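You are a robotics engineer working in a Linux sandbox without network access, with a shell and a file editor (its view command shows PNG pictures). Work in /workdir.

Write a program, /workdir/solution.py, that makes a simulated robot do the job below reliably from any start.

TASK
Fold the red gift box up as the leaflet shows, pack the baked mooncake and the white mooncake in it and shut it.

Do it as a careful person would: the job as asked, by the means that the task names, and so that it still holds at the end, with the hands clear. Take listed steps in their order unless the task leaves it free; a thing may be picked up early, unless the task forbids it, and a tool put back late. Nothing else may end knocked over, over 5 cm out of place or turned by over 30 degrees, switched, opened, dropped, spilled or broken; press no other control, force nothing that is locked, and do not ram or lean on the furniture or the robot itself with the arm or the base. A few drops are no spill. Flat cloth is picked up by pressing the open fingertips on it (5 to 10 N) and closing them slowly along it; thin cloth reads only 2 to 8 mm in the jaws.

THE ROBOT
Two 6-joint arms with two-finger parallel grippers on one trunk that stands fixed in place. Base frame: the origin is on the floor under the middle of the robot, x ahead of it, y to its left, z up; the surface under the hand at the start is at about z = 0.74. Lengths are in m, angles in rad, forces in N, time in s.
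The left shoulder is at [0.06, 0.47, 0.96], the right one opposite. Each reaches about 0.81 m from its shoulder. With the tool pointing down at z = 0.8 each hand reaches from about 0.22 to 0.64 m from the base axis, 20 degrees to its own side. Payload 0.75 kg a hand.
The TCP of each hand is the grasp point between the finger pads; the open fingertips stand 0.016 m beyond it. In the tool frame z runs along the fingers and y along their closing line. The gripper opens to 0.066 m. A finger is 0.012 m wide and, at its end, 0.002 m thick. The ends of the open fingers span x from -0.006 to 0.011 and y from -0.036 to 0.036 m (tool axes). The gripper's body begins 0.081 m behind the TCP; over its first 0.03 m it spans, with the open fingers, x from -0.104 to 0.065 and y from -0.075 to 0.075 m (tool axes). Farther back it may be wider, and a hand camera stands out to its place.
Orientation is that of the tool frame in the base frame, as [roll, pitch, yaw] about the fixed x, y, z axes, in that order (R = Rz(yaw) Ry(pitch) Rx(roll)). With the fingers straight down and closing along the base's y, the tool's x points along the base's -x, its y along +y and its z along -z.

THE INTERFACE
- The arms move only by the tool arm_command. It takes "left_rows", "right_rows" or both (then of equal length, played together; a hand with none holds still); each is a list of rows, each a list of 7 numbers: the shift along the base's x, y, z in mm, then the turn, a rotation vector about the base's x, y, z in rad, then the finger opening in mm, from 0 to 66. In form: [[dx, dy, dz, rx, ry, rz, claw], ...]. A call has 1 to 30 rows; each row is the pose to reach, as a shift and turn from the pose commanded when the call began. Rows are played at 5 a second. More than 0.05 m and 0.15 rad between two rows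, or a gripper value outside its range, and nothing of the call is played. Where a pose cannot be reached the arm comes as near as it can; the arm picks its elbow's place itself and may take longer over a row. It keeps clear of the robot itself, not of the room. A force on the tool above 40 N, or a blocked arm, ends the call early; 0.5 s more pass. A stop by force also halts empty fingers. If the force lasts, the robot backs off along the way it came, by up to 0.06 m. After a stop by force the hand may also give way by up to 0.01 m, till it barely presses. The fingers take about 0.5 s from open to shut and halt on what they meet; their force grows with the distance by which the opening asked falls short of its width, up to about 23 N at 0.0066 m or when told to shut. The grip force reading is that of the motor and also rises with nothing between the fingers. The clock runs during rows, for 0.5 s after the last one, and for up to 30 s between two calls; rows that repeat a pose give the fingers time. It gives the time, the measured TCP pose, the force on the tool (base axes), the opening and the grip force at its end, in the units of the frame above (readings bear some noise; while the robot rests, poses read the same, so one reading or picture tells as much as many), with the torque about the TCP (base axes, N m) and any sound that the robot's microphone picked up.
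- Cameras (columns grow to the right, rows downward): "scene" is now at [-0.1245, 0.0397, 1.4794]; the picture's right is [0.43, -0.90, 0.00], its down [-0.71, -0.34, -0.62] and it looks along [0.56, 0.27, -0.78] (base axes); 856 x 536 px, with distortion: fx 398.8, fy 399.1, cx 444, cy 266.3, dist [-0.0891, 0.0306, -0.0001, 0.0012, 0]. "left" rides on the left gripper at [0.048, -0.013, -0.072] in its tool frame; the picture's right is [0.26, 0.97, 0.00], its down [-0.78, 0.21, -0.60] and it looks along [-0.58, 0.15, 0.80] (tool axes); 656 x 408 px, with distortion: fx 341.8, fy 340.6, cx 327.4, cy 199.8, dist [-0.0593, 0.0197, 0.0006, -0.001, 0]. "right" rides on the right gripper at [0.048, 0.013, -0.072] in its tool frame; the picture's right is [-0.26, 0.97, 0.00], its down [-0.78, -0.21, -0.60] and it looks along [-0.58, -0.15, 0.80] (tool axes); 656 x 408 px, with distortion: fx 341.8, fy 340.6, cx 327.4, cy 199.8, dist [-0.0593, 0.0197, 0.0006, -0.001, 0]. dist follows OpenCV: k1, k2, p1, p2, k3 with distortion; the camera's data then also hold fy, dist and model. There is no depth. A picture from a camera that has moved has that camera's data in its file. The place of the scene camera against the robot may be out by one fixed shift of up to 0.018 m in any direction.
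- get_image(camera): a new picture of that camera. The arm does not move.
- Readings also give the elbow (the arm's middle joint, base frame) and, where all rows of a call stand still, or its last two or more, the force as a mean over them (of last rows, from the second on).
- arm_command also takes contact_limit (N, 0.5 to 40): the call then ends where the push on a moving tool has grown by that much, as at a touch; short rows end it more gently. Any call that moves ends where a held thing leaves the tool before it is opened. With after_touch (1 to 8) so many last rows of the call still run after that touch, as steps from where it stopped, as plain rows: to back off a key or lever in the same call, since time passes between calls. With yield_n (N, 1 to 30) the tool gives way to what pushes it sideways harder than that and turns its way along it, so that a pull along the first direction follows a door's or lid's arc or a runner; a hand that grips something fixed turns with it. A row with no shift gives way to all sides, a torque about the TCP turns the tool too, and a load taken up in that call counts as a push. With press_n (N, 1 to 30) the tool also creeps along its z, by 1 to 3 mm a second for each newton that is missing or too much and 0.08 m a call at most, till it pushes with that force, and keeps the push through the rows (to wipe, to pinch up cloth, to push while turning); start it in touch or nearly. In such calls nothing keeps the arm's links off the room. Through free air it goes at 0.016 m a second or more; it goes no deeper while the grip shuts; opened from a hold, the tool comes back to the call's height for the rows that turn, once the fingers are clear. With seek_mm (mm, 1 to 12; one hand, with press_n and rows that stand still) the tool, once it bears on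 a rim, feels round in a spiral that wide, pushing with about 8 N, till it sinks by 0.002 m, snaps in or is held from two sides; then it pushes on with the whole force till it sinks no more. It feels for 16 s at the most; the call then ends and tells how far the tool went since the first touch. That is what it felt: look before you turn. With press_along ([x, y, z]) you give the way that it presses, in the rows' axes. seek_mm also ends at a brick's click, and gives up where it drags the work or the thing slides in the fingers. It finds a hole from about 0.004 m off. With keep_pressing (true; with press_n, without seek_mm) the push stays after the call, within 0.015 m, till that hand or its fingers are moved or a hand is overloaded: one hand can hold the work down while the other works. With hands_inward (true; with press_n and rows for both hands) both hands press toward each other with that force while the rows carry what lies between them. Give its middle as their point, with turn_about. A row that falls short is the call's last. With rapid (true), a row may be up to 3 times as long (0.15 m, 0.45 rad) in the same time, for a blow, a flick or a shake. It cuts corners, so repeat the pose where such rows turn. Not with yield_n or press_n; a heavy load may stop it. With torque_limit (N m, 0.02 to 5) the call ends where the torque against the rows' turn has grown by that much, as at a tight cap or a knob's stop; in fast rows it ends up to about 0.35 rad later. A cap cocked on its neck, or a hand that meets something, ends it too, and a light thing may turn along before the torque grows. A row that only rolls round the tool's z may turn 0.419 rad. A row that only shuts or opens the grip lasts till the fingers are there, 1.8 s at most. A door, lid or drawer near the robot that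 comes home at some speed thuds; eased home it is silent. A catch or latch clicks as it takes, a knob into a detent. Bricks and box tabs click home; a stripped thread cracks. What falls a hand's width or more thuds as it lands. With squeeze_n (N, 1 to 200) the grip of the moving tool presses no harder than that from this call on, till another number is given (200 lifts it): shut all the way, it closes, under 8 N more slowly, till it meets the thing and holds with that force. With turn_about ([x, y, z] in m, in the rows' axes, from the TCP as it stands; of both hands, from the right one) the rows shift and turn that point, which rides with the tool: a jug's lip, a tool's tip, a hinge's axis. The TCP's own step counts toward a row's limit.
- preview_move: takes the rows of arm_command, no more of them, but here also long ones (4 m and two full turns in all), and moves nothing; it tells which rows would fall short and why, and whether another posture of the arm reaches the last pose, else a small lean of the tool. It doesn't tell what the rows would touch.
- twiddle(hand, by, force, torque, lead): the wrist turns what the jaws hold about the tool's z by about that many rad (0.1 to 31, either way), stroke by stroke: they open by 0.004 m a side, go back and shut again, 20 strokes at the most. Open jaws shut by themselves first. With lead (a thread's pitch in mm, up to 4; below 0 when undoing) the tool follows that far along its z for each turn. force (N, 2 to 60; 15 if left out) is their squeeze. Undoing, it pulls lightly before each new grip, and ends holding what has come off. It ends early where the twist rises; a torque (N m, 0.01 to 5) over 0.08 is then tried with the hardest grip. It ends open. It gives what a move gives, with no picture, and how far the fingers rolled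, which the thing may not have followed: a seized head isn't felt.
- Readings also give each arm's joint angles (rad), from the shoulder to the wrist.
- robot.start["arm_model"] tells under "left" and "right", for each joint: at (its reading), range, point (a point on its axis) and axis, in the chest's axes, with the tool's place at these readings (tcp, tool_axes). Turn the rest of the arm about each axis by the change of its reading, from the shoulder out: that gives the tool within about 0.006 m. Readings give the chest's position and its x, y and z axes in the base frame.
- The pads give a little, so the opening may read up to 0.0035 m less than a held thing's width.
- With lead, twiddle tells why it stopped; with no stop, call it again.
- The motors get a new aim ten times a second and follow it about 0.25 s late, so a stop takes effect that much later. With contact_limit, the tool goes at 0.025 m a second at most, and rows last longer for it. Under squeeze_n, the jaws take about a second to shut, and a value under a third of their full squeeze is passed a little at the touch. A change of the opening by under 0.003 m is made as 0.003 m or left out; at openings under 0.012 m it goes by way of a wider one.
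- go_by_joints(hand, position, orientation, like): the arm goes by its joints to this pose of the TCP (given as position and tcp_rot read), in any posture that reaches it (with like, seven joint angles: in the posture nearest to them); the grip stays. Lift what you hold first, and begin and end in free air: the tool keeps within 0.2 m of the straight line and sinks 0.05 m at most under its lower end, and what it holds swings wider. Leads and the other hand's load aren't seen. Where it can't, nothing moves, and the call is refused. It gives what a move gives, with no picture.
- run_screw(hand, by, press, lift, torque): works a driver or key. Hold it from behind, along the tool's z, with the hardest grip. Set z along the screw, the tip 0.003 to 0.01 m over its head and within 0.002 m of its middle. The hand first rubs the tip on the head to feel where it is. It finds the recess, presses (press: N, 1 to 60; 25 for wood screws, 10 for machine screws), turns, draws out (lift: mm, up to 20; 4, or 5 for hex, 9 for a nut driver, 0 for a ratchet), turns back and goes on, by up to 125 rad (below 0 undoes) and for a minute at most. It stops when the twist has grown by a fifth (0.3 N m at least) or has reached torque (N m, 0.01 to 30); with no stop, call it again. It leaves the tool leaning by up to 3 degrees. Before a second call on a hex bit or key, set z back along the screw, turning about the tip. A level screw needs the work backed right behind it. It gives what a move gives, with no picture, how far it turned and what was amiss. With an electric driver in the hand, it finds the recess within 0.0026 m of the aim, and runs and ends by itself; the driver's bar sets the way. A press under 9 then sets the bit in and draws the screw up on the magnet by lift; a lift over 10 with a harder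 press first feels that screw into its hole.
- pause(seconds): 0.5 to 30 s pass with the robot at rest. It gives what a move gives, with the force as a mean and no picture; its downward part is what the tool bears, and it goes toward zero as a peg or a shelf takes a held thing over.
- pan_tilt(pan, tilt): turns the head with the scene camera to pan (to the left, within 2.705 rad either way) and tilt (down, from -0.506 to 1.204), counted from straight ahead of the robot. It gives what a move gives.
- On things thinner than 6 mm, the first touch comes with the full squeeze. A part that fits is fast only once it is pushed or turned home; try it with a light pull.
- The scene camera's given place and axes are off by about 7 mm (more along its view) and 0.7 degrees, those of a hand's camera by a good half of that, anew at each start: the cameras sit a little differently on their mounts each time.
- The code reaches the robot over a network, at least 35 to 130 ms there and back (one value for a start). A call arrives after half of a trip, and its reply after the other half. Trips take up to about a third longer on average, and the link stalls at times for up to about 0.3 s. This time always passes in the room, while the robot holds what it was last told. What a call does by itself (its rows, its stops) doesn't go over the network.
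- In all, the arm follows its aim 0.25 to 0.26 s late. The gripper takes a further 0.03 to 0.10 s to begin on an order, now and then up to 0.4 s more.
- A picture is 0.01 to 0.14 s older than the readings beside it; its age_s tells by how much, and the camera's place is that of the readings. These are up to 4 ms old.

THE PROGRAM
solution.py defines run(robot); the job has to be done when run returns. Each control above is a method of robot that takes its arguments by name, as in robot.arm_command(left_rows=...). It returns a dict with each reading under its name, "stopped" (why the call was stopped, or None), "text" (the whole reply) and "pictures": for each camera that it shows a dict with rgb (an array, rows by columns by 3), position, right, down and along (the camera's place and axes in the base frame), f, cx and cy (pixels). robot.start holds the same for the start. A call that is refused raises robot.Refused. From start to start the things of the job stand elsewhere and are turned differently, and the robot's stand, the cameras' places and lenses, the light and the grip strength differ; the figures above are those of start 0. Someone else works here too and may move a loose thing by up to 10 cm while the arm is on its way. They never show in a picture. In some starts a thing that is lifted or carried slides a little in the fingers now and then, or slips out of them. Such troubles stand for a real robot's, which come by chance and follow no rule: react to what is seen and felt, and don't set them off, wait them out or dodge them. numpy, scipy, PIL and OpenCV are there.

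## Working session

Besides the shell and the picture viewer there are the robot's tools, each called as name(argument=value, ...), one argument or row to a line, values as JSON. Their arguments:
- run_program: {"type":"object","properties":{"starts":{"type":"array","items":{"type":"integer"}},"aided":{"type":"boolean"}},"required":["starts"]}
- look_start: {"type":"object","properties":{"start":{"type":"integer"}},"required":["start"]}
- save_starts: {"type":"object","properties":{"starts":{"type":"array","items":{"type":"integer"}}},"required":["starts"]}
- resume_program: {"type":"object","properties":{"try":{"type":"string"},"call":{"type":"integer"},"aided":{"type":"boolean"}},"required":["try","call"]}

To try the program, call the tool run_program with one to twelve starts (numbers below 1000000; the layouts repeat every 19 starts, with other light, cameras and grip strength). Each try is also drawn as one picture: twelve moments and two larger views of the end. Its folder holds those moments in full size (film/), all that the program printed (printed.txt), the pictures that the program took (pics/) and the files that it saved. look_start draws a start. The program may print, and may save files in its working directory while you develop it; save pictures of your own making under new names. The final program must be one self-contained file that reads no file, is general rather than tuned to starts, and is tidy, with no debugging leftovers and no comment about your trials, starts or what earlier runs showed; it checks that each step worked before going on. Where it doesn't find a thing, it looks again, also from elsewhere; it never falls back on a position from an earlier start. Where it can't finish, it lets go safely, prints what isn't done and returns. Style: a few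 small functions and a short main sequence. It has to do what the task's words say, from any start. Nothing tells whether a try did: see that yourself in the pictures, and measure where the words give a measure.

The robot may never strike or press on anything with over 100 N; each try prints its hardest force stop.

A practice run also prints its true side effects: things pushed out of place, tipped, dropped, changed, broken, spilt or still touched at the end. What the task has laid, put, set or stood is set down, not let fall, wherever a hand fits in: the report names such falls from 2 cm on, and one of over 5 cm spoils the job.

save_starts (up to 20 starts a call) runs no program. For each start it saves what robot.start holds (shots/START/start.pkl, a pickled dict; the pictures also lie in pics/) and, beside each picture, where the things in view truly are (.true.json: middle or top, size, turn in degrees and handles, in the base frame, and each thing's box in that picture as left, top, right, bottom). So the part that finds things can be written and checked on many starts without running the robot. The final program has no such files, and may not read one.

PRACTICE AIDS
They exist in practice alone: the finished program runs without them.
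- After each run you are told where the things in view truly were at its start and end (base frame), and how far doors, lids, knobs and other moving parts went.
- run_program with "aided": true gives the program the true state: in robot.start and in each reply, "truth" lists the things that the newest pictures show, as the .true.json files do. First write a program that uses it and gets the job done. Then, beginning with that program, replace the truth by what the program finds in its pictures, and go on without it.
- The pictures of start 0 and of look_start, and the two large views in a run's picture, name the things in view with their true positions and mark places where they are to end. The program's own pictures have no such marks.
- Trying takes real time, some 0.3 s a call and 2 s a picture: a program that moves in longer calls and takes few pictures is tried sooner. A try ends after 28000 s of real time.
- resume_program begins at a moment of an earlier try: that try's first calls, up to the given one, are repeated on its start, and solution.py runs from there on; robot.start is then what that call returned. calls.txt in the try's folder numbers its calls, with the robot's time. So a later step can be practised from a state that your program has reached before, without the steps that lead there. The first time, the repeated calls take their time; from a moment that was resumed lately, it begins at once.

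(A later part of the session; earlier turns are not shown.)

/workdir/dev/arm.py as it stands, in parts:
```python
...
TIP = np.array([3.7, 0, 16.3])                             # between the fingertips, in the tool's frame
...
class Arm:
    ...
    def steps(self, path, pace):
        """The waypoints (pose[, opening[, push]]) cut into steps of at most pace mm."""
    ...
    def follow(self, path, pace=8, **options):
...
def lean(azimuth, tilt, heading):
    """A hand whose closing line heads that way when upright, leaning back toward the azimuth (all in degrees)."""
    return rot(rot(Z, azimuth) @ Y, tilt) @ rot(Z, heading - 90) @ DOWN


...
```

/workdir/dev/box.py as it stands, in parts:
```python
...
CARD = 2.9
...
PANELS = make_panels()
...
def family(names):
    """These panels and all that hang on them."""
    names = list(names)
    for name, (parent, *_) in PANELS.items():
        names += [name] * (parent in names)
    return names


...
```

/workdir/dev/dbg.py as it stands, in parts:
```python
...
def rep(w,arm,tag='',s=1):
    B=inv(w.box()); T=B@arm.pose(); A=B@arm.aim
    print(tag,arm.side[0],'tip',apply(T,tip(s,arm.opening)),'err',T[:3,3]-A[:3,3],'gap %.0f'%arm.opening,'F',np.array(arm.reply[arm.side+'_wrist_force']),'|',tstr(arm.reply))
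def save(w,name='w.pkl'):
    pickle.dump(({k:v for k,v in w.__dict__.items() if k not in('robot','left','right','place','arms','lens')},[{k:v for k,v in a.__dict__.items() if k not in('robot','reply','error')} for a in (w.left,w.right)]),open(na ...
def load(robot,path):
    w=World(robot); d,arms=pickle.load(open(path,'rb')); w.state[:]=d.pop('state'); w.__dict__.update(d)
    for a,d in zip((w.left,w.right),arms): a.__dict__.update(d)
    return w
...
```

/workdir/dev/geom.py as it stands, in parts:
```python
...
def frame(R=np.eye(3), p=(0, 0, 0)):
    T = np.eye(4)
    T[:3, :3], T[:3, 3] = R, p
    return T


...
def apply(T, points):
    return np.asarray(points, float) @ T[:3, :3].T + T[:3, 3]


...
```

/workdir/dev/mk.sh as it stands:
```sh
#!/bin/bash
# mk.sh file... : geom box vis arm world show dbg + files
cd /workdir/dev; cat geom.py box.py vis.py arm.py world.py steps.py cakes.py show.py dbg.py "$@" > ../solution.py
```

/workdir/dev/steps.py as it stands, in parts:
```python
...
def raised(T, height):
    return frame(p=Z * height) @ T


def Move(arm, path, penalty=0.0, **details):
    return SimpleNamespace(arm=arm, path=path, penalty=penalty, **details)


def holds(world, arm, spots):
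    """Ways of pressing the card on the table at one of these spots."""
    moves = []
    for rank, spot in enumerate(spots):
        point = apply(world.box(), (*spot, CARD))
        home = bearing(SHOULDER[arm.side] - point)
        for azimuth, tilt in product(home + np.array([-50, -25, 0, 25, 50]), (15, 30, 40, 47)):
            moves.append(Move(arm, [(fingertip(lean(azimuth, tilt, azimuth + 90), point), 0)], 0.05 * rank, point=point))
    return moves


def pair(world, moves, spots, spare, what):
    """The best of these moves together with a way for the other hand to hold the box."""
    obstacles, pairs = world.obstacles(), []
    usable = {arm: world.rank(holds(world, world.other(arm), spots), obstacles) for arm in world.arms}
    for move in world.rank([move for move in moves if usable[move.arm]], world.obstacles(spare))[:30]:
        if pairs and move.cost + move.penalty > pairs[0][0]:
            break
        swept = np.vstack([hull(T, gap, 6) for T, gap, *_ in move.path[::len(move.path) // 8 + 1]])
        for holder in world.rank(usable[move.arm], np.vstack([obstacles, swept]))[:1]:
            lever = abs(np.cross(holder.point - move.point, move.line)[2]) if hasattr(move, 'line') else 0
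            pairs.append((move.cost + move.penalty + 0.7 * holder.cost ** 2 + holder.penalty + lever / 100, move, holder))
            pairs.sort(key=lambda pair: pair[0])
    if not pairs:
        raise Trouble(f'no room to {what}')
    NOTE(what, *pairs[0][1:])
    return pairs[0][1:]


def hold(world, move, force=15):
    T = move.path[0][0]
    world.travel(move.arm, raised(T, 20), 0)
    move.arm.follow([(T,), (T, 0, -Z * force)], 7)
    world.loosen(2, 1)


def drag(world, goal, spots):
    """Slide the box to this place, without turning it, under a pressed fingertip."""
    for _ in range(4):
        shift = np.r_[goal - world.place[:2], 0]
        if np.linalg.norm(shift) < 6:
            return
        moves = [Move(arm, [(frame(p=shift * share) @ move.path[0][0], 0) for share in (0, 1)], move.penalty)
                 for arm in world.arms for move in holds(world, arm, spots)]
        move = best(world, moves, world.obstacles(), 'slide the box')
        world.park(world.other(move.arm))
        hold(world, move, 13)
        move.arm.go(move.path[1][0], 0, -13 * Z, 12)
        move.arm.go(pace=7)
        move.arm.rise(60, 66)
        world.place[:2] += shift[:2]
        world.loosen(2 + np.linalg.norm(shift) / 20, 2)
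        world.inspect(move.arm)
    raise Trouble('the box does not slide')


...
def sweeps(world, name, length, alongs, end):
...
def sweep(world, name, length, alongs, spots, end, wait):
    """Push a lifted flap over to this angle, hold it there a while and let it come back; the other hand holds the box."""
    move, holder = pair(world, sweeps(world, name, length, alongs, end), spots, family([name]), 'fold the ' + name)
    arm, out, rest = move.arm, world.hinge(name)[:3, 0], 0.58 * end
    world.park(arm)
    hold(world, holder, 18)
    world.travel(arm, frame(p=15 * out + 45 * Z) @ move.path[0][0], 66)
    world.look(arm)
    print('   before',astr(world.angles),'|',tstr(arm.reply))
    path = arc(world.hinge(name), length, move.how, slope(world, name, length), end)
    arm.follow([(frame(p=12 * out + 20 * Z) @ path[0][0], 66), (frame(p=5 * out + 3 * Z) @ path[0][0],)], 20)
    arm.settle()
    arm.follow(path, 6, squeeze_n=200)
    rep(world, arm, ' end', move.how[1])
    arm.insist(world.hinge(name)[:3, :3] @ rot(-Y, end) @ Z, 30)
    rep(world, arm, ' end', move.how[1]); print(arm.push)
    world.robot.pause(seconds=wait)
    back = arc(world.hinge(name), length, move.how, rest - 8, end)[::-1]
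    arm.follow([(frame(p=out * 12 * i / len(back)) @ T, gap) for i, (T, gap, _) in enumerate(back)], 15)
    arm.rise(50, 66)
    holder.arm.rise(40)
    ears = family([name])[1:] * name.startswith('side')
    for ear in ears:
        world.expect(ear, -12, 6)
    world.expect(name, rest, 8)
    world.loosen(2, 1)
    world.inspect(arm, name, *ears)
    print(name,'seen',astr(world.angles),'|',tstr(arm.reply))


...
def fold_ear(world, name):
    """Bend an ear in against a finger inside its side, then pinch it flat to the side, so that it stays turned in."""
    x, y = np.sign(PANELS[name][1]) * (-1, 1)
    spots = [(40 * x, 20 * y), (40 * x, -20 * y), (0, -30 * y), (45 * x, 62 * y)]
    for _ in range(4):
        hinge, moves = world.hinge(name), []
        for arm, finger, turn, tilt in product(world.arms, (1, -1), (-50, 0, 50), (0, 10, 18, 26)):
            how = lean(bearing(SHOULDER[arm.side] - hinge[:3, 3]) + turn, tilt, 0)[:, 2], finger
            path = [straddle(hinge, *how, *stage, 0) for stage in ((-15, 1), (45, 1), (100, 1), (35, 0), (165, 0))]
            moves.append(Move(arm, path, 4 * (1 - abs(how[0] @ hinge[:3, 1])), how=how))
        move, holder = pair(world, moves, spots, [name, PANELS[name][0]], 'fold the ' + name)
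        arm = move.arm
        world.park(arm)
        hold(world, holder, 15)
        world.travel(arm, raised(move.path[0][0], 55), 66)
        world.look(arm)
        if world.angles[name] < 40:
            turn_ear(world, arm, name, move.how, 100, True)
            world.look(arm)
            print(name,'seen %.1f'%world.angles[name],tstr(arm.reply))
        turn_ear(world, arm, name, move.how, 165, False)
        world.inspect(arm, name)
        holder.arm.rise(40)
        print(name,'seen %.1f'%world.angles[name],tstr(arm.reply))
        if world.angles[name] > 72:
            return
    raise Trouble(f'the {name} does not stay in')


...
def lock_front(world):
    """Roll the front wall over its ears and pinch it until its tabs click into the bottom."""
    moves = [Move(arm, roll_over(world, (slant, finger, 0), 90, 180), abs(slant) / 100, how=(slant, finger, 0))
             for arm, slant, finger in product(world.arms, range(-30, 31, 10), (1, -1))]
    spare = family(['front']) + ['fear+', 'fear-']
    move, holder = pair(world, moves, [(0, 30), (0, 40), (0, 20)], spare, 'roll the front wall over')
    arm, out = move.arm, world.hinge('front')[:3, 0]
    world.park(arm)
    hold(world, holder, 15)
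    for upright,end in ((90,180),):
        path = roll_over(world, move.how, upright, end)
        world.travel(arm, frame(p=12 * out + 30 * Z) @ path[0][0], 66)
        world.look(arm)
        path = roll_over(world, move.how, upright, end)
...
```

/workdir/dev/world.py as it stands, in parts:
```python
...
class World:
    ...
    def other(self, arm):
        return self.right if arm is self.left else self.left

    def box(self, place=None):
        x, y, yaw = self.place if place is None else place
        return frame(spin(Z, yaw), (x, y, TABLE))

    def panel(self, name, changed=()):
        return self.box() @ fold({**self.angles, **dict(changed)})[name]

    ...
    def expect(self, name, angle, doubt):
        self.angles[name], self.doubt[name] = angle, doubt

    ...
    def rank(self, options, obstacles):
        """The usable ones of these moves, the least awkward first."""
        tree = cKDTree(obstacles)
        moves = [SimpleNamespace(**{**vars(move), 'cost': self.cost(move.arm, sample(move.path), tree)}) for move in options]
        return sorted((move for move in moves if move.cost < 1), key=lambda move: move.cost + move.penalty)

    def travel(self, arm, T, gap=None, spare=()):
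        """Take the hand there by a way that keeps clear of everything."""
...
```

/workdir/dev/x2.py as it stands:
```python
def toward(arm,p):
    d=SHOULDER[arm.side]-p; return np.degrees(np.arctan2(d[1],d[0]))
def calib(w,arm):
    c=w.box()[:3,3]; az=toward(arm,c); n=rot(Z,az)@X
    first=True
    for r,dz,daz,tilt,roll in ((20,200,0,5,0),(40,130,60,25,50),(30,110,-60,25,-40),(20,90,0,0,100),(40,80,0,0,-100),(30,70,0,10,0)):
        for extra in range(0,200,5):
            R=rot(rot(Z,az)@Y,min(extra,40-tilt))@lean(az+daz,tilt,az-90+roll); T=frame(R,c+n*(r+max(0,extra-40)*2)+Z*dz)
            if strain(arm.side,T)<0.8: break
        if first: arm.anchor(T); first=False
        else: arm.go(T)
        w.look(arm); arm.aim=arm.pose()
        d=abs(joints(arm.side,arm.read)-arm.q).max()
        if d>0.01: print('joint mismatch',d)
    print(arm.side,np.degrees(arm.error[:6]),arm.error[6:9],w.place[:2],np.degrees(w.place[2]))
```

```bash
cd /workdir; cut -c1-230 runs/057_start16/printed.txt | sed 's/bear+=92 bear-=90//' | head -70
```

```text
  plan lift the top | r cost 0.86 tilt 12 az -169 cam 1
look 1 r n 12 share 0.07 step [0.4 0.  0. ] [ 0. -0.  0.] bear+=93 bear-=90 fear+=92 fear-=93 side+=86 side-=83
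look 2 r n 324 share 0.59 step [ 1.6 -6.4 -3.4] [-0.3  0.6 -1. ] bear+=92 bear-=89 fear+=93 fear-=93 side+=82 side-=84
look 3 r n 312 share 0.62 step [-10.1  -7.4  -4.7] [-0.5  1.6 -0.9] bear+=93 bear-=88 fear+=92 fear-=94 side+=85 side-=83
look 4 r n 441 share 0.72 step [-10.2  -2.3  -1.1] [ 0.2  1.2 -1.7] bear+=92 bear-=89 fear+=93 fear-=94 side+=83 side-=83
   prise top 62.7 60.3  fear+=73 fear-=95 inner=15 side+=81 side-=83 top=19 box [403.  48. 742.] 3 t0
look 5 r n 405 share 0.72 step [-0.3 -1.7 -1.8] [ 0.2 -0.3  0.3] bear+=90 bear-=88 fear+=93 fear-=95 side+=80 side-=83
   prised bear+=90 bear-=88 fear+=93 fear-=95 side+=80 side-=83 |  fear+=73 fear-=93 inner=-2 side+=81 side-=83 top=3 box [402.  47. 742.] 3 t0
  plan lift the top | r cost 0.88 tilt 12 az -167 cam 2
look 6 r n 108 share 0.62 step [-0.8 -0.6  0.2] [ 0.1 -0.1  0. ] bear+=90 bear-=88 fear+=93 fear-=95 side+=80 side-=82
look 7 r n 450 share 0.79 step [-0.   0.  -0.2] [0.  0.1 0.1] bear+=90 bear-=88 fear+=93 fear-=95 side+=81 side-=83
   prise top 62.4 59.3  fear+=73 fear-=93 inner=14 side+=81 side-=83 top=20 box [402.  46. 741.] 3 t0
look 8 r n 417 share 0.73 step [ 0.2 -0.7 -0.8] [ 0.2  0.  -0.1] bear+=90 bear-=88 fear+=92 fear-=95 side+=80 side-=83 top=3
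   prised bear+=90 bear-=88 fear+=92 fear-=95 side+=80 side-=83 top=3 |  fear+=73 fear-=93 side+=81 side-=83 top=4 box [402.  46. 742.] 3 t0
  plan lift the top | r cost 0.87 tilt 12 az -167 cam 3
look 9 r n 103 share 0.61 step [-0.5 -1.  -0. ] [ 0.1 -0.1  0.2] bear+=90 bear-=87 fear+=93 fear-=95 side+=79 side-=82 top=3
look 10 r n 452 share 0.78 step [-0.4 -0.9 -0.8] [ 0.2 -0.1  0.2] bear+=90 bear-=88 fear+=94 fear-=95 side+=81 side-=83 top=2
   prise top 63.2 60.6  fear+=74 fear-=94 inner=14 side+=81 side-=83 top=22 box [402.  45. 741.] 3 t0
look 11 r n 409 share 0.73 step [ 1.2 -1.9 -1.6] [ 0.2 -0.1  0.1] bear+=90 bear-=87 fear+=93 fear-=95 side+=80 side-=83 top=4
   prised bear+=90 bear-=87 fear+=93 fear-=95 side+=80 side-=83 top=4 |  fear+=74 fear-=93 side+=81 side-=84 top=5 box [400.  44. 742.] 3 t0
  plan lift the top | r cost 0.87 tilt 12 az -168 cam 2
look 12 r n 109 share 0.63 step [-0.4 -0.5  0. ] [ 0.1 -0.1  0.1] bear+=90 bear-=87 fear+=93 fear-=95 side+=79 side-=82 top=4
look 13 r n 447 share 0.79 step [-0.3 -0.3 -0.4] [ 0.1 -0.1  0.1] bear+=90 bear-=88 fear+=93 fear-=95 side+=81 side-=83 top=4
   prise top 62.4 60.1  fear+=74 fear-=94 inner=14 side+=81 side-=84 top=23 box [401.  43. 741.] 3 t0
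look 14 r n 409 share 0.73 step [ 1.2 -0.9 -0.8] [ 0.1 -0.  -0. ] bear+=90 bear-=87 fear+=93 fear-=95 side+=80 side-=83 top=5
   prised bear+=90 bear-=87 fear+=93 fear-=95 side+=80 side-=83 top=5 |  fear+=74 fear-=93 side+=81 side-=84 top=6 box [400.  43. 742.] 3 t0
  plan lift the top | r cost 0.96 tilt 2 az -87 cam -177
   prise top 61.9 59.5  fear+=74 fear-=96 inner=14 side+=81 side-=84 top=24 box [400.  44. 741.] 3 t0
look 16 r n 411 share 0.73 step [0.3 0.  0.1] [ 0.1  0.1 -0.1] bear+=91 bear-=87 fear+=92 fear-=95 side+=80 side-=83 top=6
   prised bear+=91 bear-=87 fear+=92 fear-=95 side+=80 side-=83 top=6 |  fear+=74 fear-=94 side+=81 side-=84 top=7 box [399.  43. 742.] 3 t0
  plan lift the top | r cost 0.99 tilt 2 az -87 cam -177
   prise top 61.6 59.3  fear+=74 fear-=96 inner=13 side+=81 side-=84 top=26 box [399.  44. 741.] 4 t0
look 18 r n 416 share 0.73 step [-0.1  0.5  0.3] [ 0.   0.4 -0.4] bear+=91 bear-=87 fear+=91 fear-=95 side+=80 side-=83 top=7
   prised bear+=91 bear-=87 fear+=91 fear-=95 side+=80 side-=83 top=7 |  fear+=74 fear-=94 side+=81 side-=84 top=8 box [398.  44. 742.] 3 t0
  plan fold the front | r cost 0.72 tilt 18 az -87 cam 3 | l cost 0.97 tilt 15 az 180 cam -0
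look 19 r n 127 share 0.70 step [-0.9 -1.2 -1. ] [-0.1  0.2 -0.2] bear+=91 bear-=87 fear+=91 fear-=95 side+=80 side-=83 top=8
   before bear+=91 bear-=87 fear+=91 fear-=95 side+=80 side-=83 top=8 |  fear+=74 fear-=93 side+=81 side-=84 top=8 box [398.  44. 741.] 3 t0
 end r tip [ 17.7 -61.4  99.3] err [ 3.2 -5.   3.2] gap 66 F [-11.1 -17.9   2.8] |  fear+=85 fear-=93 front=70 inner=8 side+=80 side-=84 top=21 box [399.  45. 741.] 4 t0
 end r tip [ 21.5 -57.5  99.5] err [ 6.8 -1.4  3.6] gap 66 F [ -2.8 -13.6   2. ] |  fear+=85 fear-=93 front=71 inner=7 side+=80 side-=84 top=20 box [402.  48. 741.] 6 t0
[-1.3 21.6  0.8]
look 20 r n 453 share 0.79 step [-5.8  0.7  1.2] [-0.2  1.2 -1.6] bear+=91 bear-=88 fear+=88 fear-=94 front=40 side+=80 side-=83 top=9
front seen bear+=91 bear-=88 fear+=88 fear-=94 front=40 side+=80 side-=83 top=9 |  fear+=85 fear-=93 front=39 side+=80 side-=84 top=11 box [400.  49. 741.] 6 t0
  plan roll the front wall over | r cost 0.65 tilt 31 az -104 cam -180 | l cost 0.59 tilt 40 az 81 cam -99
  0 r tip [  -0.8 -129.2   63.9] err [-0.7 -0.9 -2.6] gap 45 F [ 0.7 -0.4 -3.7] |  fear+=85 fear-=93 front=38 side+=80 side-=84 top=10 box [401.  48. 741.] 6 t0
  2 r tip [   0.2 -107.6   82.7] err [ 0.1 -1.9 -2.6] gap 45 F [-1.1 -2.5 -3.4] |  fear+=85 fear-=93 front=53 side+=80 side-=84 top=11 box [401.  48. 741.] 6 t0
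  4 r tip [  0.3 -79.5  95.6] err [ 0.3 -0.6 -0.3] gap 44 F [-5.3 -6.7  1.9] |  fear+=85 fear-=93 front=68 inner=3 side+=80 side-=84 top=14 box [401.  48. 741.] 6 t0
  6 r tip [  1.3 -52.8  98.8] err [ 1.4 -1.6  0.6] gap 44 F [-4.1 -7.4  0.9] |  fear+=88 fear-=93 front=83 inner=4 side+=80 side-=84 top=15 box [401.  48. 741.] 6 t0
  8 r tip [  0.8 -40.3  97.2] err [0.8 0.3 1.3] gap 44 F [-4.4 -6.9  1.5] |  fear+=91 fear-=93 front=90 inner=4 side+=80 side-=84 top=15 box [401.  48. 741.] 6 t0
  10 r tip [  1.5 -27.   89.9] err [ 1.4 -0.1  2.5] gap 45 F [-4.6 -7.   3. ] |  fear+=96 fear-=101 front=91 inner=11 side+=80 side-=83 top=25 box [401.  48. 741.] 6 t0
  12 r tip [  1.  -15.8  78. ] err [1.1 2.  3. ] gap 45 F [-4.4 -7.1  4. ] |  fear+=98 fear-=103 front=92 inner=13 side+=80 side-=83 top=44 box [401.  48. 741.] 6 t0
  14 r tip [ 1.5 -9.9 62.4] err [1.4 0.  1.2] gap 53 F [-4.4 -7.5  5.7] |  fear+=97 fear-=101 front=92 inner=44 side+=81 side-=83 top=40 box [401.  48. 741.] 6 t0
  16 r tip [ 2.1 -9.6 47.5] err [1.9 0.1 2.1] gap 47 F [-4.6 -8.7  5.1] |  fear+=95 fear-=96 front=91 inner=64 side+=83 side-=83 top=42 box [401.  48. 741.] 6 t0
  18 r tip [  2.5 -13.3  39.4] err [2.3 0.  7.1] gap 40 F [ -6.9 -11.1   8.6] |  fear+=94 fear-=94 front=91 inner=80 side+=83 side-=84 top=40 box [401.  48. 741.] 6 t0
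  20 r tip [  2.3 -17.9  33.1] err [ 2.1  2.3 11.4] gap 35 F [-4.8 -7.8  9.1] |  fear+=92 fear-=92 front=91 inner=94 side+=84 side-=84 top=37 box [401.  48. 741.] 6 t0
  22 r tip [  2.8 -21.8  30.6] err [ 2.6  6.4 14.5] gap 32 F [2.9 5.7 6.5] |  fear+=90 fear-=90 front=89 inner=100 side+=84 side-=84 top=37 box [401.  48. 741.] 6 t0
  24 r tip [  3.1 -24.5  29.1] err [ 2.9  8.7 14.1] gap 29 F [3.3 7.8 4.3] |  fear+=89 fear-=89 front=89 inner=105 side+=85 side-=85 top=38 box [401.  48. 741.] 6 t0
  sq 8 r tip [  3.2 -29.6  26.3] err [ 2.9  6.3 11.4] gap 24 F [3.4 7.1 1.3] |  fear+=90 fear-=90 front=89 inner=112 side+=86 side-=86 top=40 box [401.  47. 741.] 6 t0
  sq 12 r tip [  2.7 -37.7  25.8] err [ 2.5  2.1 11. ] gap 16 F [-1.4 -0.4  2.9] |  fear+=90 fear-=90 front=90 inner=120 side+=87 side-=87 top=44 box [401.  47. 741.] 6 t0
  sq 16 r tip [  2.9 -43.1  25. ] err [ 2.8 -0.  10.3] gap 10 F [-1.8 -1.1  3.7] |  fear+=90 fear-=90 front=90 inner=122 side+=87 side-=87 top=53 box [402.  47. 741.] 6 t0
  sq 23 r tip [  3.2 -45.1  24.6] err [ 3.  -1.   9.9] gap 8 F [2.9 4.2 5. ] |  fear+=90 fear-=90 front=90 inner=121 side+=88 side-=88 top=58 box [402.  47. 741.] 6 t0
  free r tip [  0.2 -17.1  70.7] err [ 0.1 -1.6 -3.8] gap 66 F [-0.3  0.8 -3. ] |  fear+=88 fear-=88 front=52 inner=71 side+=86 side-=86 top=29 box [402.  47. 741.] 6 t0
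look 22 r n 73 share 0.45 step [-0.4  1.   0.6] [-0. -0.  0.] bear+=92 bear-=88 fear+=90 fear-=90 front=91 inner=90 side+=87 side-=90 top=90
look 23 r n 233 share 0.47 step [-0.9  1.1 -0.6] [ 0.1  0.1 -0.3] bear+=92 bear-=89 fear+=89 fear-=90 front=87 inner=91 side+=90 side-=88 top=90
look 24 r n 196 share 0.44 step [-3.3 -0.5 -0.7] [-0.   0.2 -0.2] bear+=91 bear-=87 fear+=90 fear-=90 front=88 inner=90 side+=86 side-=87 top=90
look 25 r n 281 share 0.41 step [ 1.4 -1.2 -1.9] [ 0.1 -0.1  0.1] bear+=90 bear-=87 fear+=90 fear-=90 front=90 inner=90 side+=86 side-=86 top=90
look 26 r n 285 share 0.65 step [-0.8  2.1  0.8] [ 0.1  0.2 -0.1] bear+=92 bear-=89 fear+=90 fear-=90 front=92 inner=90 side+=86 side-=85 top=90
Traceback (most recent call last):
```

View /workdir/runs/057_start16/film.png

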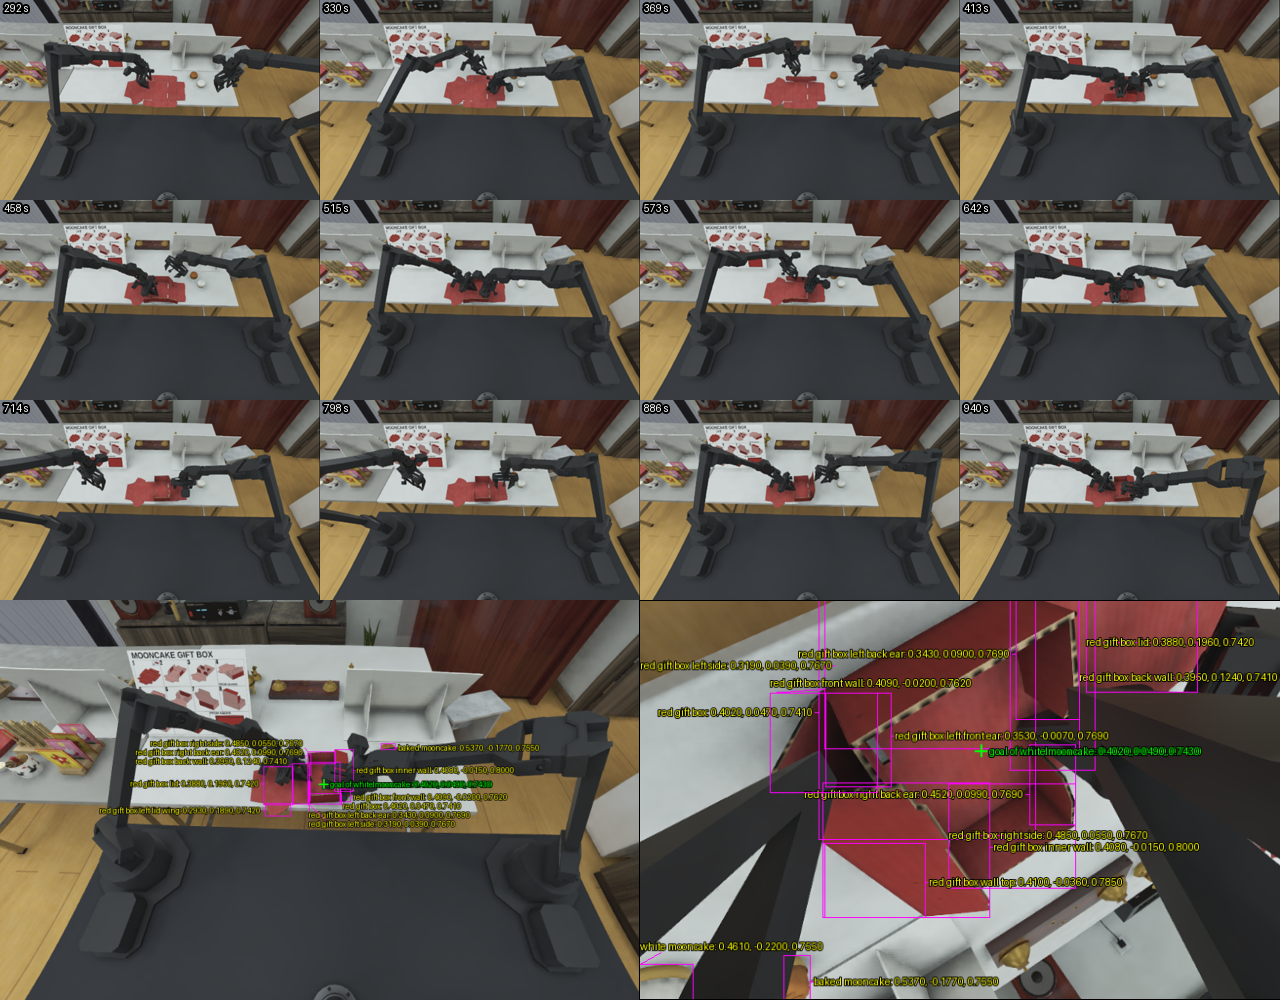

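```bash
cd /workdir; grep -n pause runs/057_start16/calls.txt | tail -3; python3 - <<'E'
p='dev/steps.py'; s=open(p).read()
s=s.replace('''def pair(world, moves, spots, spare, what):
    """The best of these moves together with a way for the other hand to hold the box."""
    obstacles, pairs = world.obstacles(), []
    usable = {arm: world.rank(holds(world, world.other(arm), spots), obstacles) for arm in world.arms}
''','''def forks(world):
    """Ways of pressing both back ears down with the open fingers, which holds the box and sets its sides upright."""
    upright, yaw = {'side+': 90, 'side-': 90}, np.degrees(world.place[2])
    point = np.mean([apply(world.panel('bear' + m, upright), (s * 125.8, 95.7, CARD / 2)) for s, m in ((1, '+'), (-1, '-'))], 0)
    return [Move(arm, [(frame(R, point - R @ TIP), 66)], tilt / 60, point=point)
            for arm, tilt, turn in product(world.arms, (0, 8, 16, 24, 32), (0, 180)) for R in [lean(yaw + 90, tilt, yaw + turn)]]


def pair(world, moves, spare, holders, what, touched=()):
    """The best of these moves together with a way for the other hand to hold the box."""
    obstacles, pairs = world.obstacles(touched), []
    usable = {arm: world.rank([holder for holder in holders if holder.arm is not arm], obstacles) for arm in world.arms}
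''')
s=s.replace('''def holds(world, arm, spots):''','''def holds(world, spots):''')
s=s.replace('''    for rank, spot in enumerate(spots):
        point''','''    for arm, (rank, spot) in product(world.arms, enumerate(spots)):
        point''')
s=s.replace('''    T = move.path[0][0]
    world.travel(move.arm, raised(T, 20), 0)
    move.arm.follow([(T,), (T, 0, -Z * force)], 7)''','''    T, gap = move.path[0]
    world.travel(move.arm, raised(T, 20), gap)
    move.arm.follow([(T,), (T, gap, -Z * force)], 7)''')
s=s.replace('''        moves = [Move(arm, [(frame(p=shift * share) @ move.path[0][0], 0) for share in (0, 1)], move.penalty)
                 for arm in world.arms for move in holds(world, arm, spots)]''','''        moves = [Move(move.arm, [(frame(p=shift * share) @ move.path[0][0], 0) for share in (0, 1)], move.penalty)
                 for move in holds(world, spots)]''')
s=s.replace("pair(world, sweeps(world, name, length, alongs, end), spots, family([name]), 'fold the ' + name)","pair(world, sweeps(world, name, length, alongs, end), family([name]), holds(world, spots), 'fold the ' + name)")
s=s.replace("pair(world, moves, spots, [name, PANELS[name][0]], 'fold the ' + name)","pair(world, moves, [name, PANELS[name][0]], holds(world, spots), 'fold the ' + name)")
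s=s.replace("pair(world, moves, [(0, 30), (0, 40), (0, 20)], spare, 'roll the front wall over')","pair(world, moves, spare, forks(world), 'roll the front wall over', ['bear+', 'bear-'])")
s=s.replace('''    hold(world, holder, 15)
    for upright,end''','''    hold(world, holder, 15)
    rep(world,holder.arm,'fork')
    for name in ('side+','side-'): world.expect(name,90,2)
    for upright,end''')
open(p,'w').write(s)
E
cat > dev/e33.py <<'E'
def run(robot):
    w=load(robot,'/workdir/runs/057_start16/w2.pkl'); a=w.left; b=w.right
    try:
        lock_front(w)
    finally: save(w)
E
dev/mk.sh x2.py e33.py; python3 dev/fake.py | grep -v ' tip '
```

```text
449:449 644.2 s pause
552:552 849.8 s pause
558:558 859.6 s pause
  plan roll the front wall over | r cost 0.65 tilt 31 az -104 cam -180 | l cost 0.63 tilt 32 az 96 cam 96
bear+=91 bear-=88 fear+=90 fear-=90 front=90 inner=90 side+=90 side-=90 top=90
sim 41.59999999999999 calls 27 cpu 1.1128206253051758
```

resume_program(
  try="057_start16",
  call=558,
  aided=true,
)

```text
start 16: the program crashed; ended at 936 s after 35 calls; force stops 0; side effects: gift box inner is still touched; picture: runs/058_start16/film.png
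truly, at the start (base frame, m): red gift box middle [0.441, 0.205, 0.741], turned -12.0 degrees; baked mooncake middle [0.414, -0.09, 0.755], turned -27.0 degrees; red gift box inside top [0.441, 0.207, 0.743], turned -12.0 degrees; white mooncake middle [0.461, -0.22, 0.755], turned -89.0 degrees; red gift box left front ear middle [0.32, 0.152, 0.741], turned to -0.0 degrees (shut 90.0, open 0.0); red gift box left side middle [0.336, 0.228, 0.741], turned to -0.0 degrees (shut 90.0, open 0.0); red gift box front wall middle [0.425, 0.13, 0.741], turned to -0.0 degrees (shut 90.0, open 0.0); red gift box wall top middle [0.419, 0.102, 0.741], turned to -0.0 degrees (shut 90.0, open 0.0); red gift box inner wall middle [0.413, 0.074, 0.741], turned to -0.0 degrees (shut 90.0, open 0.0); red gift box left back ear middle [0.353, 0.303, 0.741], turned to 0.0 degrees (shut 90.0, open 0.0); red gift box back wall middle [0.457, 0.281, 0.741], turned to -0.0 degrees (shut 90.0, open 0.0); red gift box left lid wing middle [0.381, 0.373, 0.741], turned to 0.0 degrees (shut 90.0, open 0.0); red gift box right front ear middle [0.529, 0.107, 0.741], turned to -0.0 degrees (shut 90.0, open 0.0); red gift box right side middle [0.546, 0.183, 0.741], turned to -0.0 degrees (shut 90.0, open 0.0); red gift box lid middle [0.473, 0.351, 0.741], turned to -0.0 degrees (shut 90.0, open 0.0); red gift box right back ear middle [0.562, 0.258, 0.741], turned to 0.0 degrees (shut 90.0, open 0.0)
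truly, at the end (base frame, m): red gift box middle [0.392, 0.124, 0.742], turned 10.0 degrees; baked mooncake middle [0.537, -0.177, 0.755], turned -27.0 degrees; red gift box inside top [0.392, 0.126, 0.743], turned 10.0 degrees; white mooncake middle [0.461, -0.22, 0.755], turned -89.0 degrees; red gift box inner wall middle [0.412, 0.009, 0.787], turned to 27.2 degrees (shut 90.0, open 0.0); red gift box left front ear middle [0.345, 0.068, 0.771], turned to 92.5 degrees (shut 90.0, open 0.0); red gift box wall top middle [0.41, 0.024, 0.763], turned to 10.8 degrees (shut 90.0, open 0.0); red gift box front wall middle [0.405, 0.05, 0.751], turned to 23.1 degrees (shut 90.0, open 0.0); red gift box right front ear middle [0.457, 0.084, 0.772], turned to 85.2 degrees (shut 90.0, open 0.0); red gift box left side middle [0.308, 0.109, 0.767], turned to 81.3 degrees (shut 90.0, open 0.0); red gift box left back ear middle [0.324, 0.17, 0.771], turned to 71.2 degrees (shut 90.0, open 0.0); red gift box right side middle [0.477, 0.139, 0.767], turned to 80.4 degrees (shut 90.0, open 0.0); red gift box right back ear middle [0.44, 0.189, 0.772], turned to 73.7 degrees (shut 90.0, open 0.0); red gift box back wall middle [0.379, 0.2, 0.742], turned to -0.6 degrees (shut 90.0, open 0.0); red gift box lid middle [0.366, 0.271, 0.742], turned to 0.3 degrees (shut 90.0, open 0.0); red gift box left lid wing middle [0.273, 0.257, 0.742], turned to 0.1 degrees (shut 90.0, open 0.0)
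truly, parts that move: red gift box left front ear turns from 90 (shut) to 0 (open) degrees: -0 at the start, -0 to 96.5 on the way, 92.5 at the end; red gift box left side turns from 90 (shut) to 0 (open) degrees: -0 at the start, -0 to 92 on the way, 81.3 at the end; red gift box front wall turns from 90 (shut) to 0 (open) degrees: -0 at the start, -0.1 to 70.9 on the way, 23.1 at the end; red gift box wall top turns from 90 (shut) to 0 (open) degrees: -0 at the start, -0 to 27.7 on the way, 10.8 at the end; red gift box inner wall turns from 90 (shut) to 0 (open) degrees: -0 at the start, -1.6 to 59.1 on the way, 27.2 at the end; red gift box left back ear turns from 90 (shut) to 0 (open) degrees: 0 at the start, 0 to 129 on the way, 71.2 at the end; red gift box back wall turns from 90 (shut) to 0 (open) degrees: -0 at the start, -0.9 to 2.8 on the way, -0.6 at the end; red gift box left lid wing turns from 90 (shut) to 0 (open) degrees: 0 at the start, 0 to 0.1 on the way, 0.1 at the end
-=93 front=22 inner=13 side+=82 side-=82 top=23 box [389. 134. 752.] 4 t12
  24 r tip [  0.8 -31.1  20.1] err [0.7 4.9 5.2] gap 24 F [5.3 9.  0.5] | bear+=88 bear-=90 fear+=85 fear-=93 front=22 inner=17 side+=82 side-=82 top=25 box [387. 130. 756.] 5 t16
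  sq 8 r tip [  1.3 -32.   20.6] err [1.1 4.3 5.7] gap 23 F [ 5.8  9.5 -0.2] | bear+=87 bear-=89 fear+=85 fear-=93 front=22 inner=18 side+=82 side-=82 top=25 box [387. 129. 756.] 5 t16
  sq 12 r tip [  1.8 -36.8  20.5] err [1.6 2.4 5.7] gap 17 F [1.3 2.7 1.3] | bear+=82 bear-=81 fear+=85 fear-=93 front=18 inner=27 side+=82 side-=82 top=27 box [385. 125. 756.] 6 t16
  sq 16 r tip [  2.8 -43.1  23.7] err [2.6 3.2 9. ] gap 3 F [-1.8 -0.2  2.1] | bear+=64 bear-=66 fear+=85 fear-=93 front=14 inner=54 side+=80 side-=82 top=28 box [384. 113. 754.] 8 t14
  sq 23 r tip [  2.4 -43.4  23.8] err [2.2 3.4 9.2] gap 2 F [-0.9  0.1  1.8] | bear+=61 bear-=65 fear+=85 fear-=93 front=13 inner=59 side+=80 side-=81 top=27 box [385. 111. 753.] 7 t13
  free r tip [ -3.2 -18.4  62.8] err [ -2.8  -2.9 -11.4] gap 66 F [-0.1 -0.8 -7.2] | bear+=74 bear-=71 fear+=85 fear-=92 front=26 inner=28 side+=80 side-=81 top=11 box [384. 120. 742.] 6 t0
look 2 r n 26 share 0.11 step [-1.8  0.  -0.2] [-0.  -0.3  0.3] bear+=91 bear-=88 fear+=90 fear-=90 front=87 inner=90 side+=90 side-=90 top=90
look 3 r n 88 share 0.15 step [-1.2 -0.4 -1. ] [ 0. -0. -0.] bear+=91 bear-=88 fear+=90 fear-=90 front=82 inner=84 side+=91 side-=90 top=84
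look 4 r n 108 share 0.18 step [ 18.7   2.3 -10.1] [ 0.6 -0.5  1. ] bear+=91 bear-=88 fear+=90 fear-=90 front=90 inner=90 side+=86 side-=85 top=90
look 5 r n 107 share 0.17 step [-17.2  -1.3 -14.3] [-0.4 -1.1  0.6] bear+=91 bear-=89 fear+=90 fear-=90 front=90 inner=90 side+=85 side-=87 top=90
look 6 r n 68 share 0.18 step [ 0.2 13.3 21.2] [-1.2  2.6 -1.7] bear+=91 bear-=88 fear+=90 fear-=90 front=92 inner=90 side+=91 side-=95 top=91
Traceback (most recent call last):
  File "solution.py", line 1192, in run
    lock_front(w)
    ~~~~~~~~~~^^^
  File "solution.py", line 1074, in lock_front
    world.inspect(arm)
    ~~~~~~~~~~~~~^^^^^
  File "solution.py", line 666, in inspect
    raise Trouble(f"cannot make out the box's {' and '.join(names) or 'place'}")
<run_path>.Trouble: cannot make out the box's place
```

```bash
cd /workdir; cut -c1-230 runs/058_start16/printed.txt | head -18
```

```text
  plan roll the front wall over | r cost 0.65 tilt 31 az -104 cam -180 | l cost 0.63 tilt 32 az 96 cam 96
fork l tip [32.4 53.3 37.9] err [-0.4  4.  -7.6] gap 66 F [ 1.3 -0.5  6.2] | bear+=93 bear-=90 fear+=85 fear-=93 front=38 side+=84 side-=92 top=10 box [394.  47. 741.] 6 t0
look 1 r n 101 share 0.68 step [ 2.6 -0.9  0.8] [ 0.8  0.9 -0.7] bear+=91 bear-=88 fear+=90 fear-=94 front=40 side+=86 side-=90 top=9
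  0 r tip [  -0.2 -128.6   64.1] err [-0.1 -0.3 -2.4] gap 45 F [-1.3 -1.2 -4.2] | bear+=93 bear-=90 fear+=85 fear-=93 front=38 side+=84 side-=92 top=10 box [394.  47. 741.] 6 t0
  2 r tip [   0.9 -106.3   85. ] err [ 0.9 -0.6 -0.5] gap 45 F [-0.4  0.1 -3.2] | bear+=96 bear-=95 fear+=85 fear-=93 front=48 side+=84 side-=85 top=10 box [394.  52. 745.] 6 t3
  4 r tip [ -0.1 -78.4  96.6] err [0.  0.5 0.6] gap 45 F [-4.9 -5.6  0.7] | back=3 bear+=114 bear-=112 fear+=85 fear-=93 front=53 inner=2 lid=2 side+=84 side-=84 top=11 box [393.  68. 747.] 6 t5
  6 r tip [ -0.1 -51.1  98. ] err [ 0.   0.  -0.2] gap 45 F [-5.  -6.3 -0.4] | back=3 bear+=127 bear-=126 fear+=85 fear-=93 front=60 inner=3 side+=83 side-=83 top=13 box [392.  84. 745.] 5 t4
  8 r tip [ -1.9 -39.4  95.1] err [-1.7  1.1 -0.7] gap 45 F [-4.4 -6.5  0.5] | back=3 bear+=134 bear-=129 fear+=85 fear-=93 front=60 inner=3 side+=83 side-=83 top=13 box [390.  98. 744.] 4 t3
  10 r tip [ -3.1 -24.9  85.8] err [-3.   2.  -1.6] gap 45 F [-5.2 -7.   0.9] | bear+=95 bear-=91 fear+=85 fear-=93 front=39 side+=82 side-=82 top=10 box [390. 141. 742.] 2 t0
  12 r tip [ -2.6 -18.1  71.6] err [-2.5 -0.1 -3.1] gap 45 F [-4.6 -7.2  0.8] | bear+=93 bear-=90 fear+=85 fear-=93 front=39 side+=82 side-=82 top=10 box [390. 141. 742.] 2 t0
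  14 r tip [ -0.7 -12.9  56.1] err [-0.6 -1.9 -4.6] gap 51 F [-6.  -7.7  1.2] | bear+=93 bear-=90 fear+=85 fear-=93 front=39 side+=82 side-=82 top=10 box [390. 141. 742.] 2 t0
  16 r tip [ -2.6 -11.2  40.5] err [-2.4 -1.9 -4.8] gap 48 F [-4.8 -8.   1.2] | bear+=93 bear-=90 fear+=85 fear-=93 front=33 side+=82 side-=82 top=10 box [390. 140. 742.] 2 t0
  18 r tip [ -0.7 -15.6  29.4] err [-0.7 -1.9 -2.6] gap 40 F [-5.5 -9.5  3.1] | bear+=92 bear-=90 fear+=85 fear-=93 front=24 side+=82 side-=82 top=10 box [390. 139. 742.] 3 t0
  20 r tip [ -0.5 -22.5  23.3] err [-0.6  0.3  1.7] gap 30 F [-5.7 -9.4  3.2] | bear+=92 bear-=90 fear+=85 fear-=93 front=23 inner=8 side+=82 side-=82 top=18 box [390. 137. 749.] 3 t9
  22 r tip [  0.9 -27.1  23.1] err [0.8 4.4 7.2] gap 26 F [3.5 7.9 1.6] | bear+=92 bear-=90 fear+=85 fear-=93 front=22 inner=13 side+=82 side-=82 top=23 box [389. 134. 752.] 4 t12
  24 r tip [  0.8 -31.1  20.1] err [0.7 4.9 5.2] gap 24 F [5.3 9.  0.5] | bear+=88 bear-=90 fear+=85 fear-=93 front=22 inner=17 side+=82 side-=82 top=25 box [387. 130. 756.] 5 t16
  sq 8 r tip [  1.3 -32.   20.6] err [1.1 4.3 5.7] gap 23 F [ 5.8  9.5 -0.2] | bear+=87 bear-=89 fear+=85 fear-=93 front=22 inner=18 side+=82 side-=82 top=25 box [387. 129. 756.] 5 t16
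  sq 12 r tip [  1.8 -36.8  20.5] err [1.6 2.4 5.7] gap 17 F [1.3 2.7 1.3] | bear+=82 bear-=81 fear+=85 fear-=93 front=18 inner=27 side+=82 side-=82 top=27 box [385. 125. 756.] 6 t16
```

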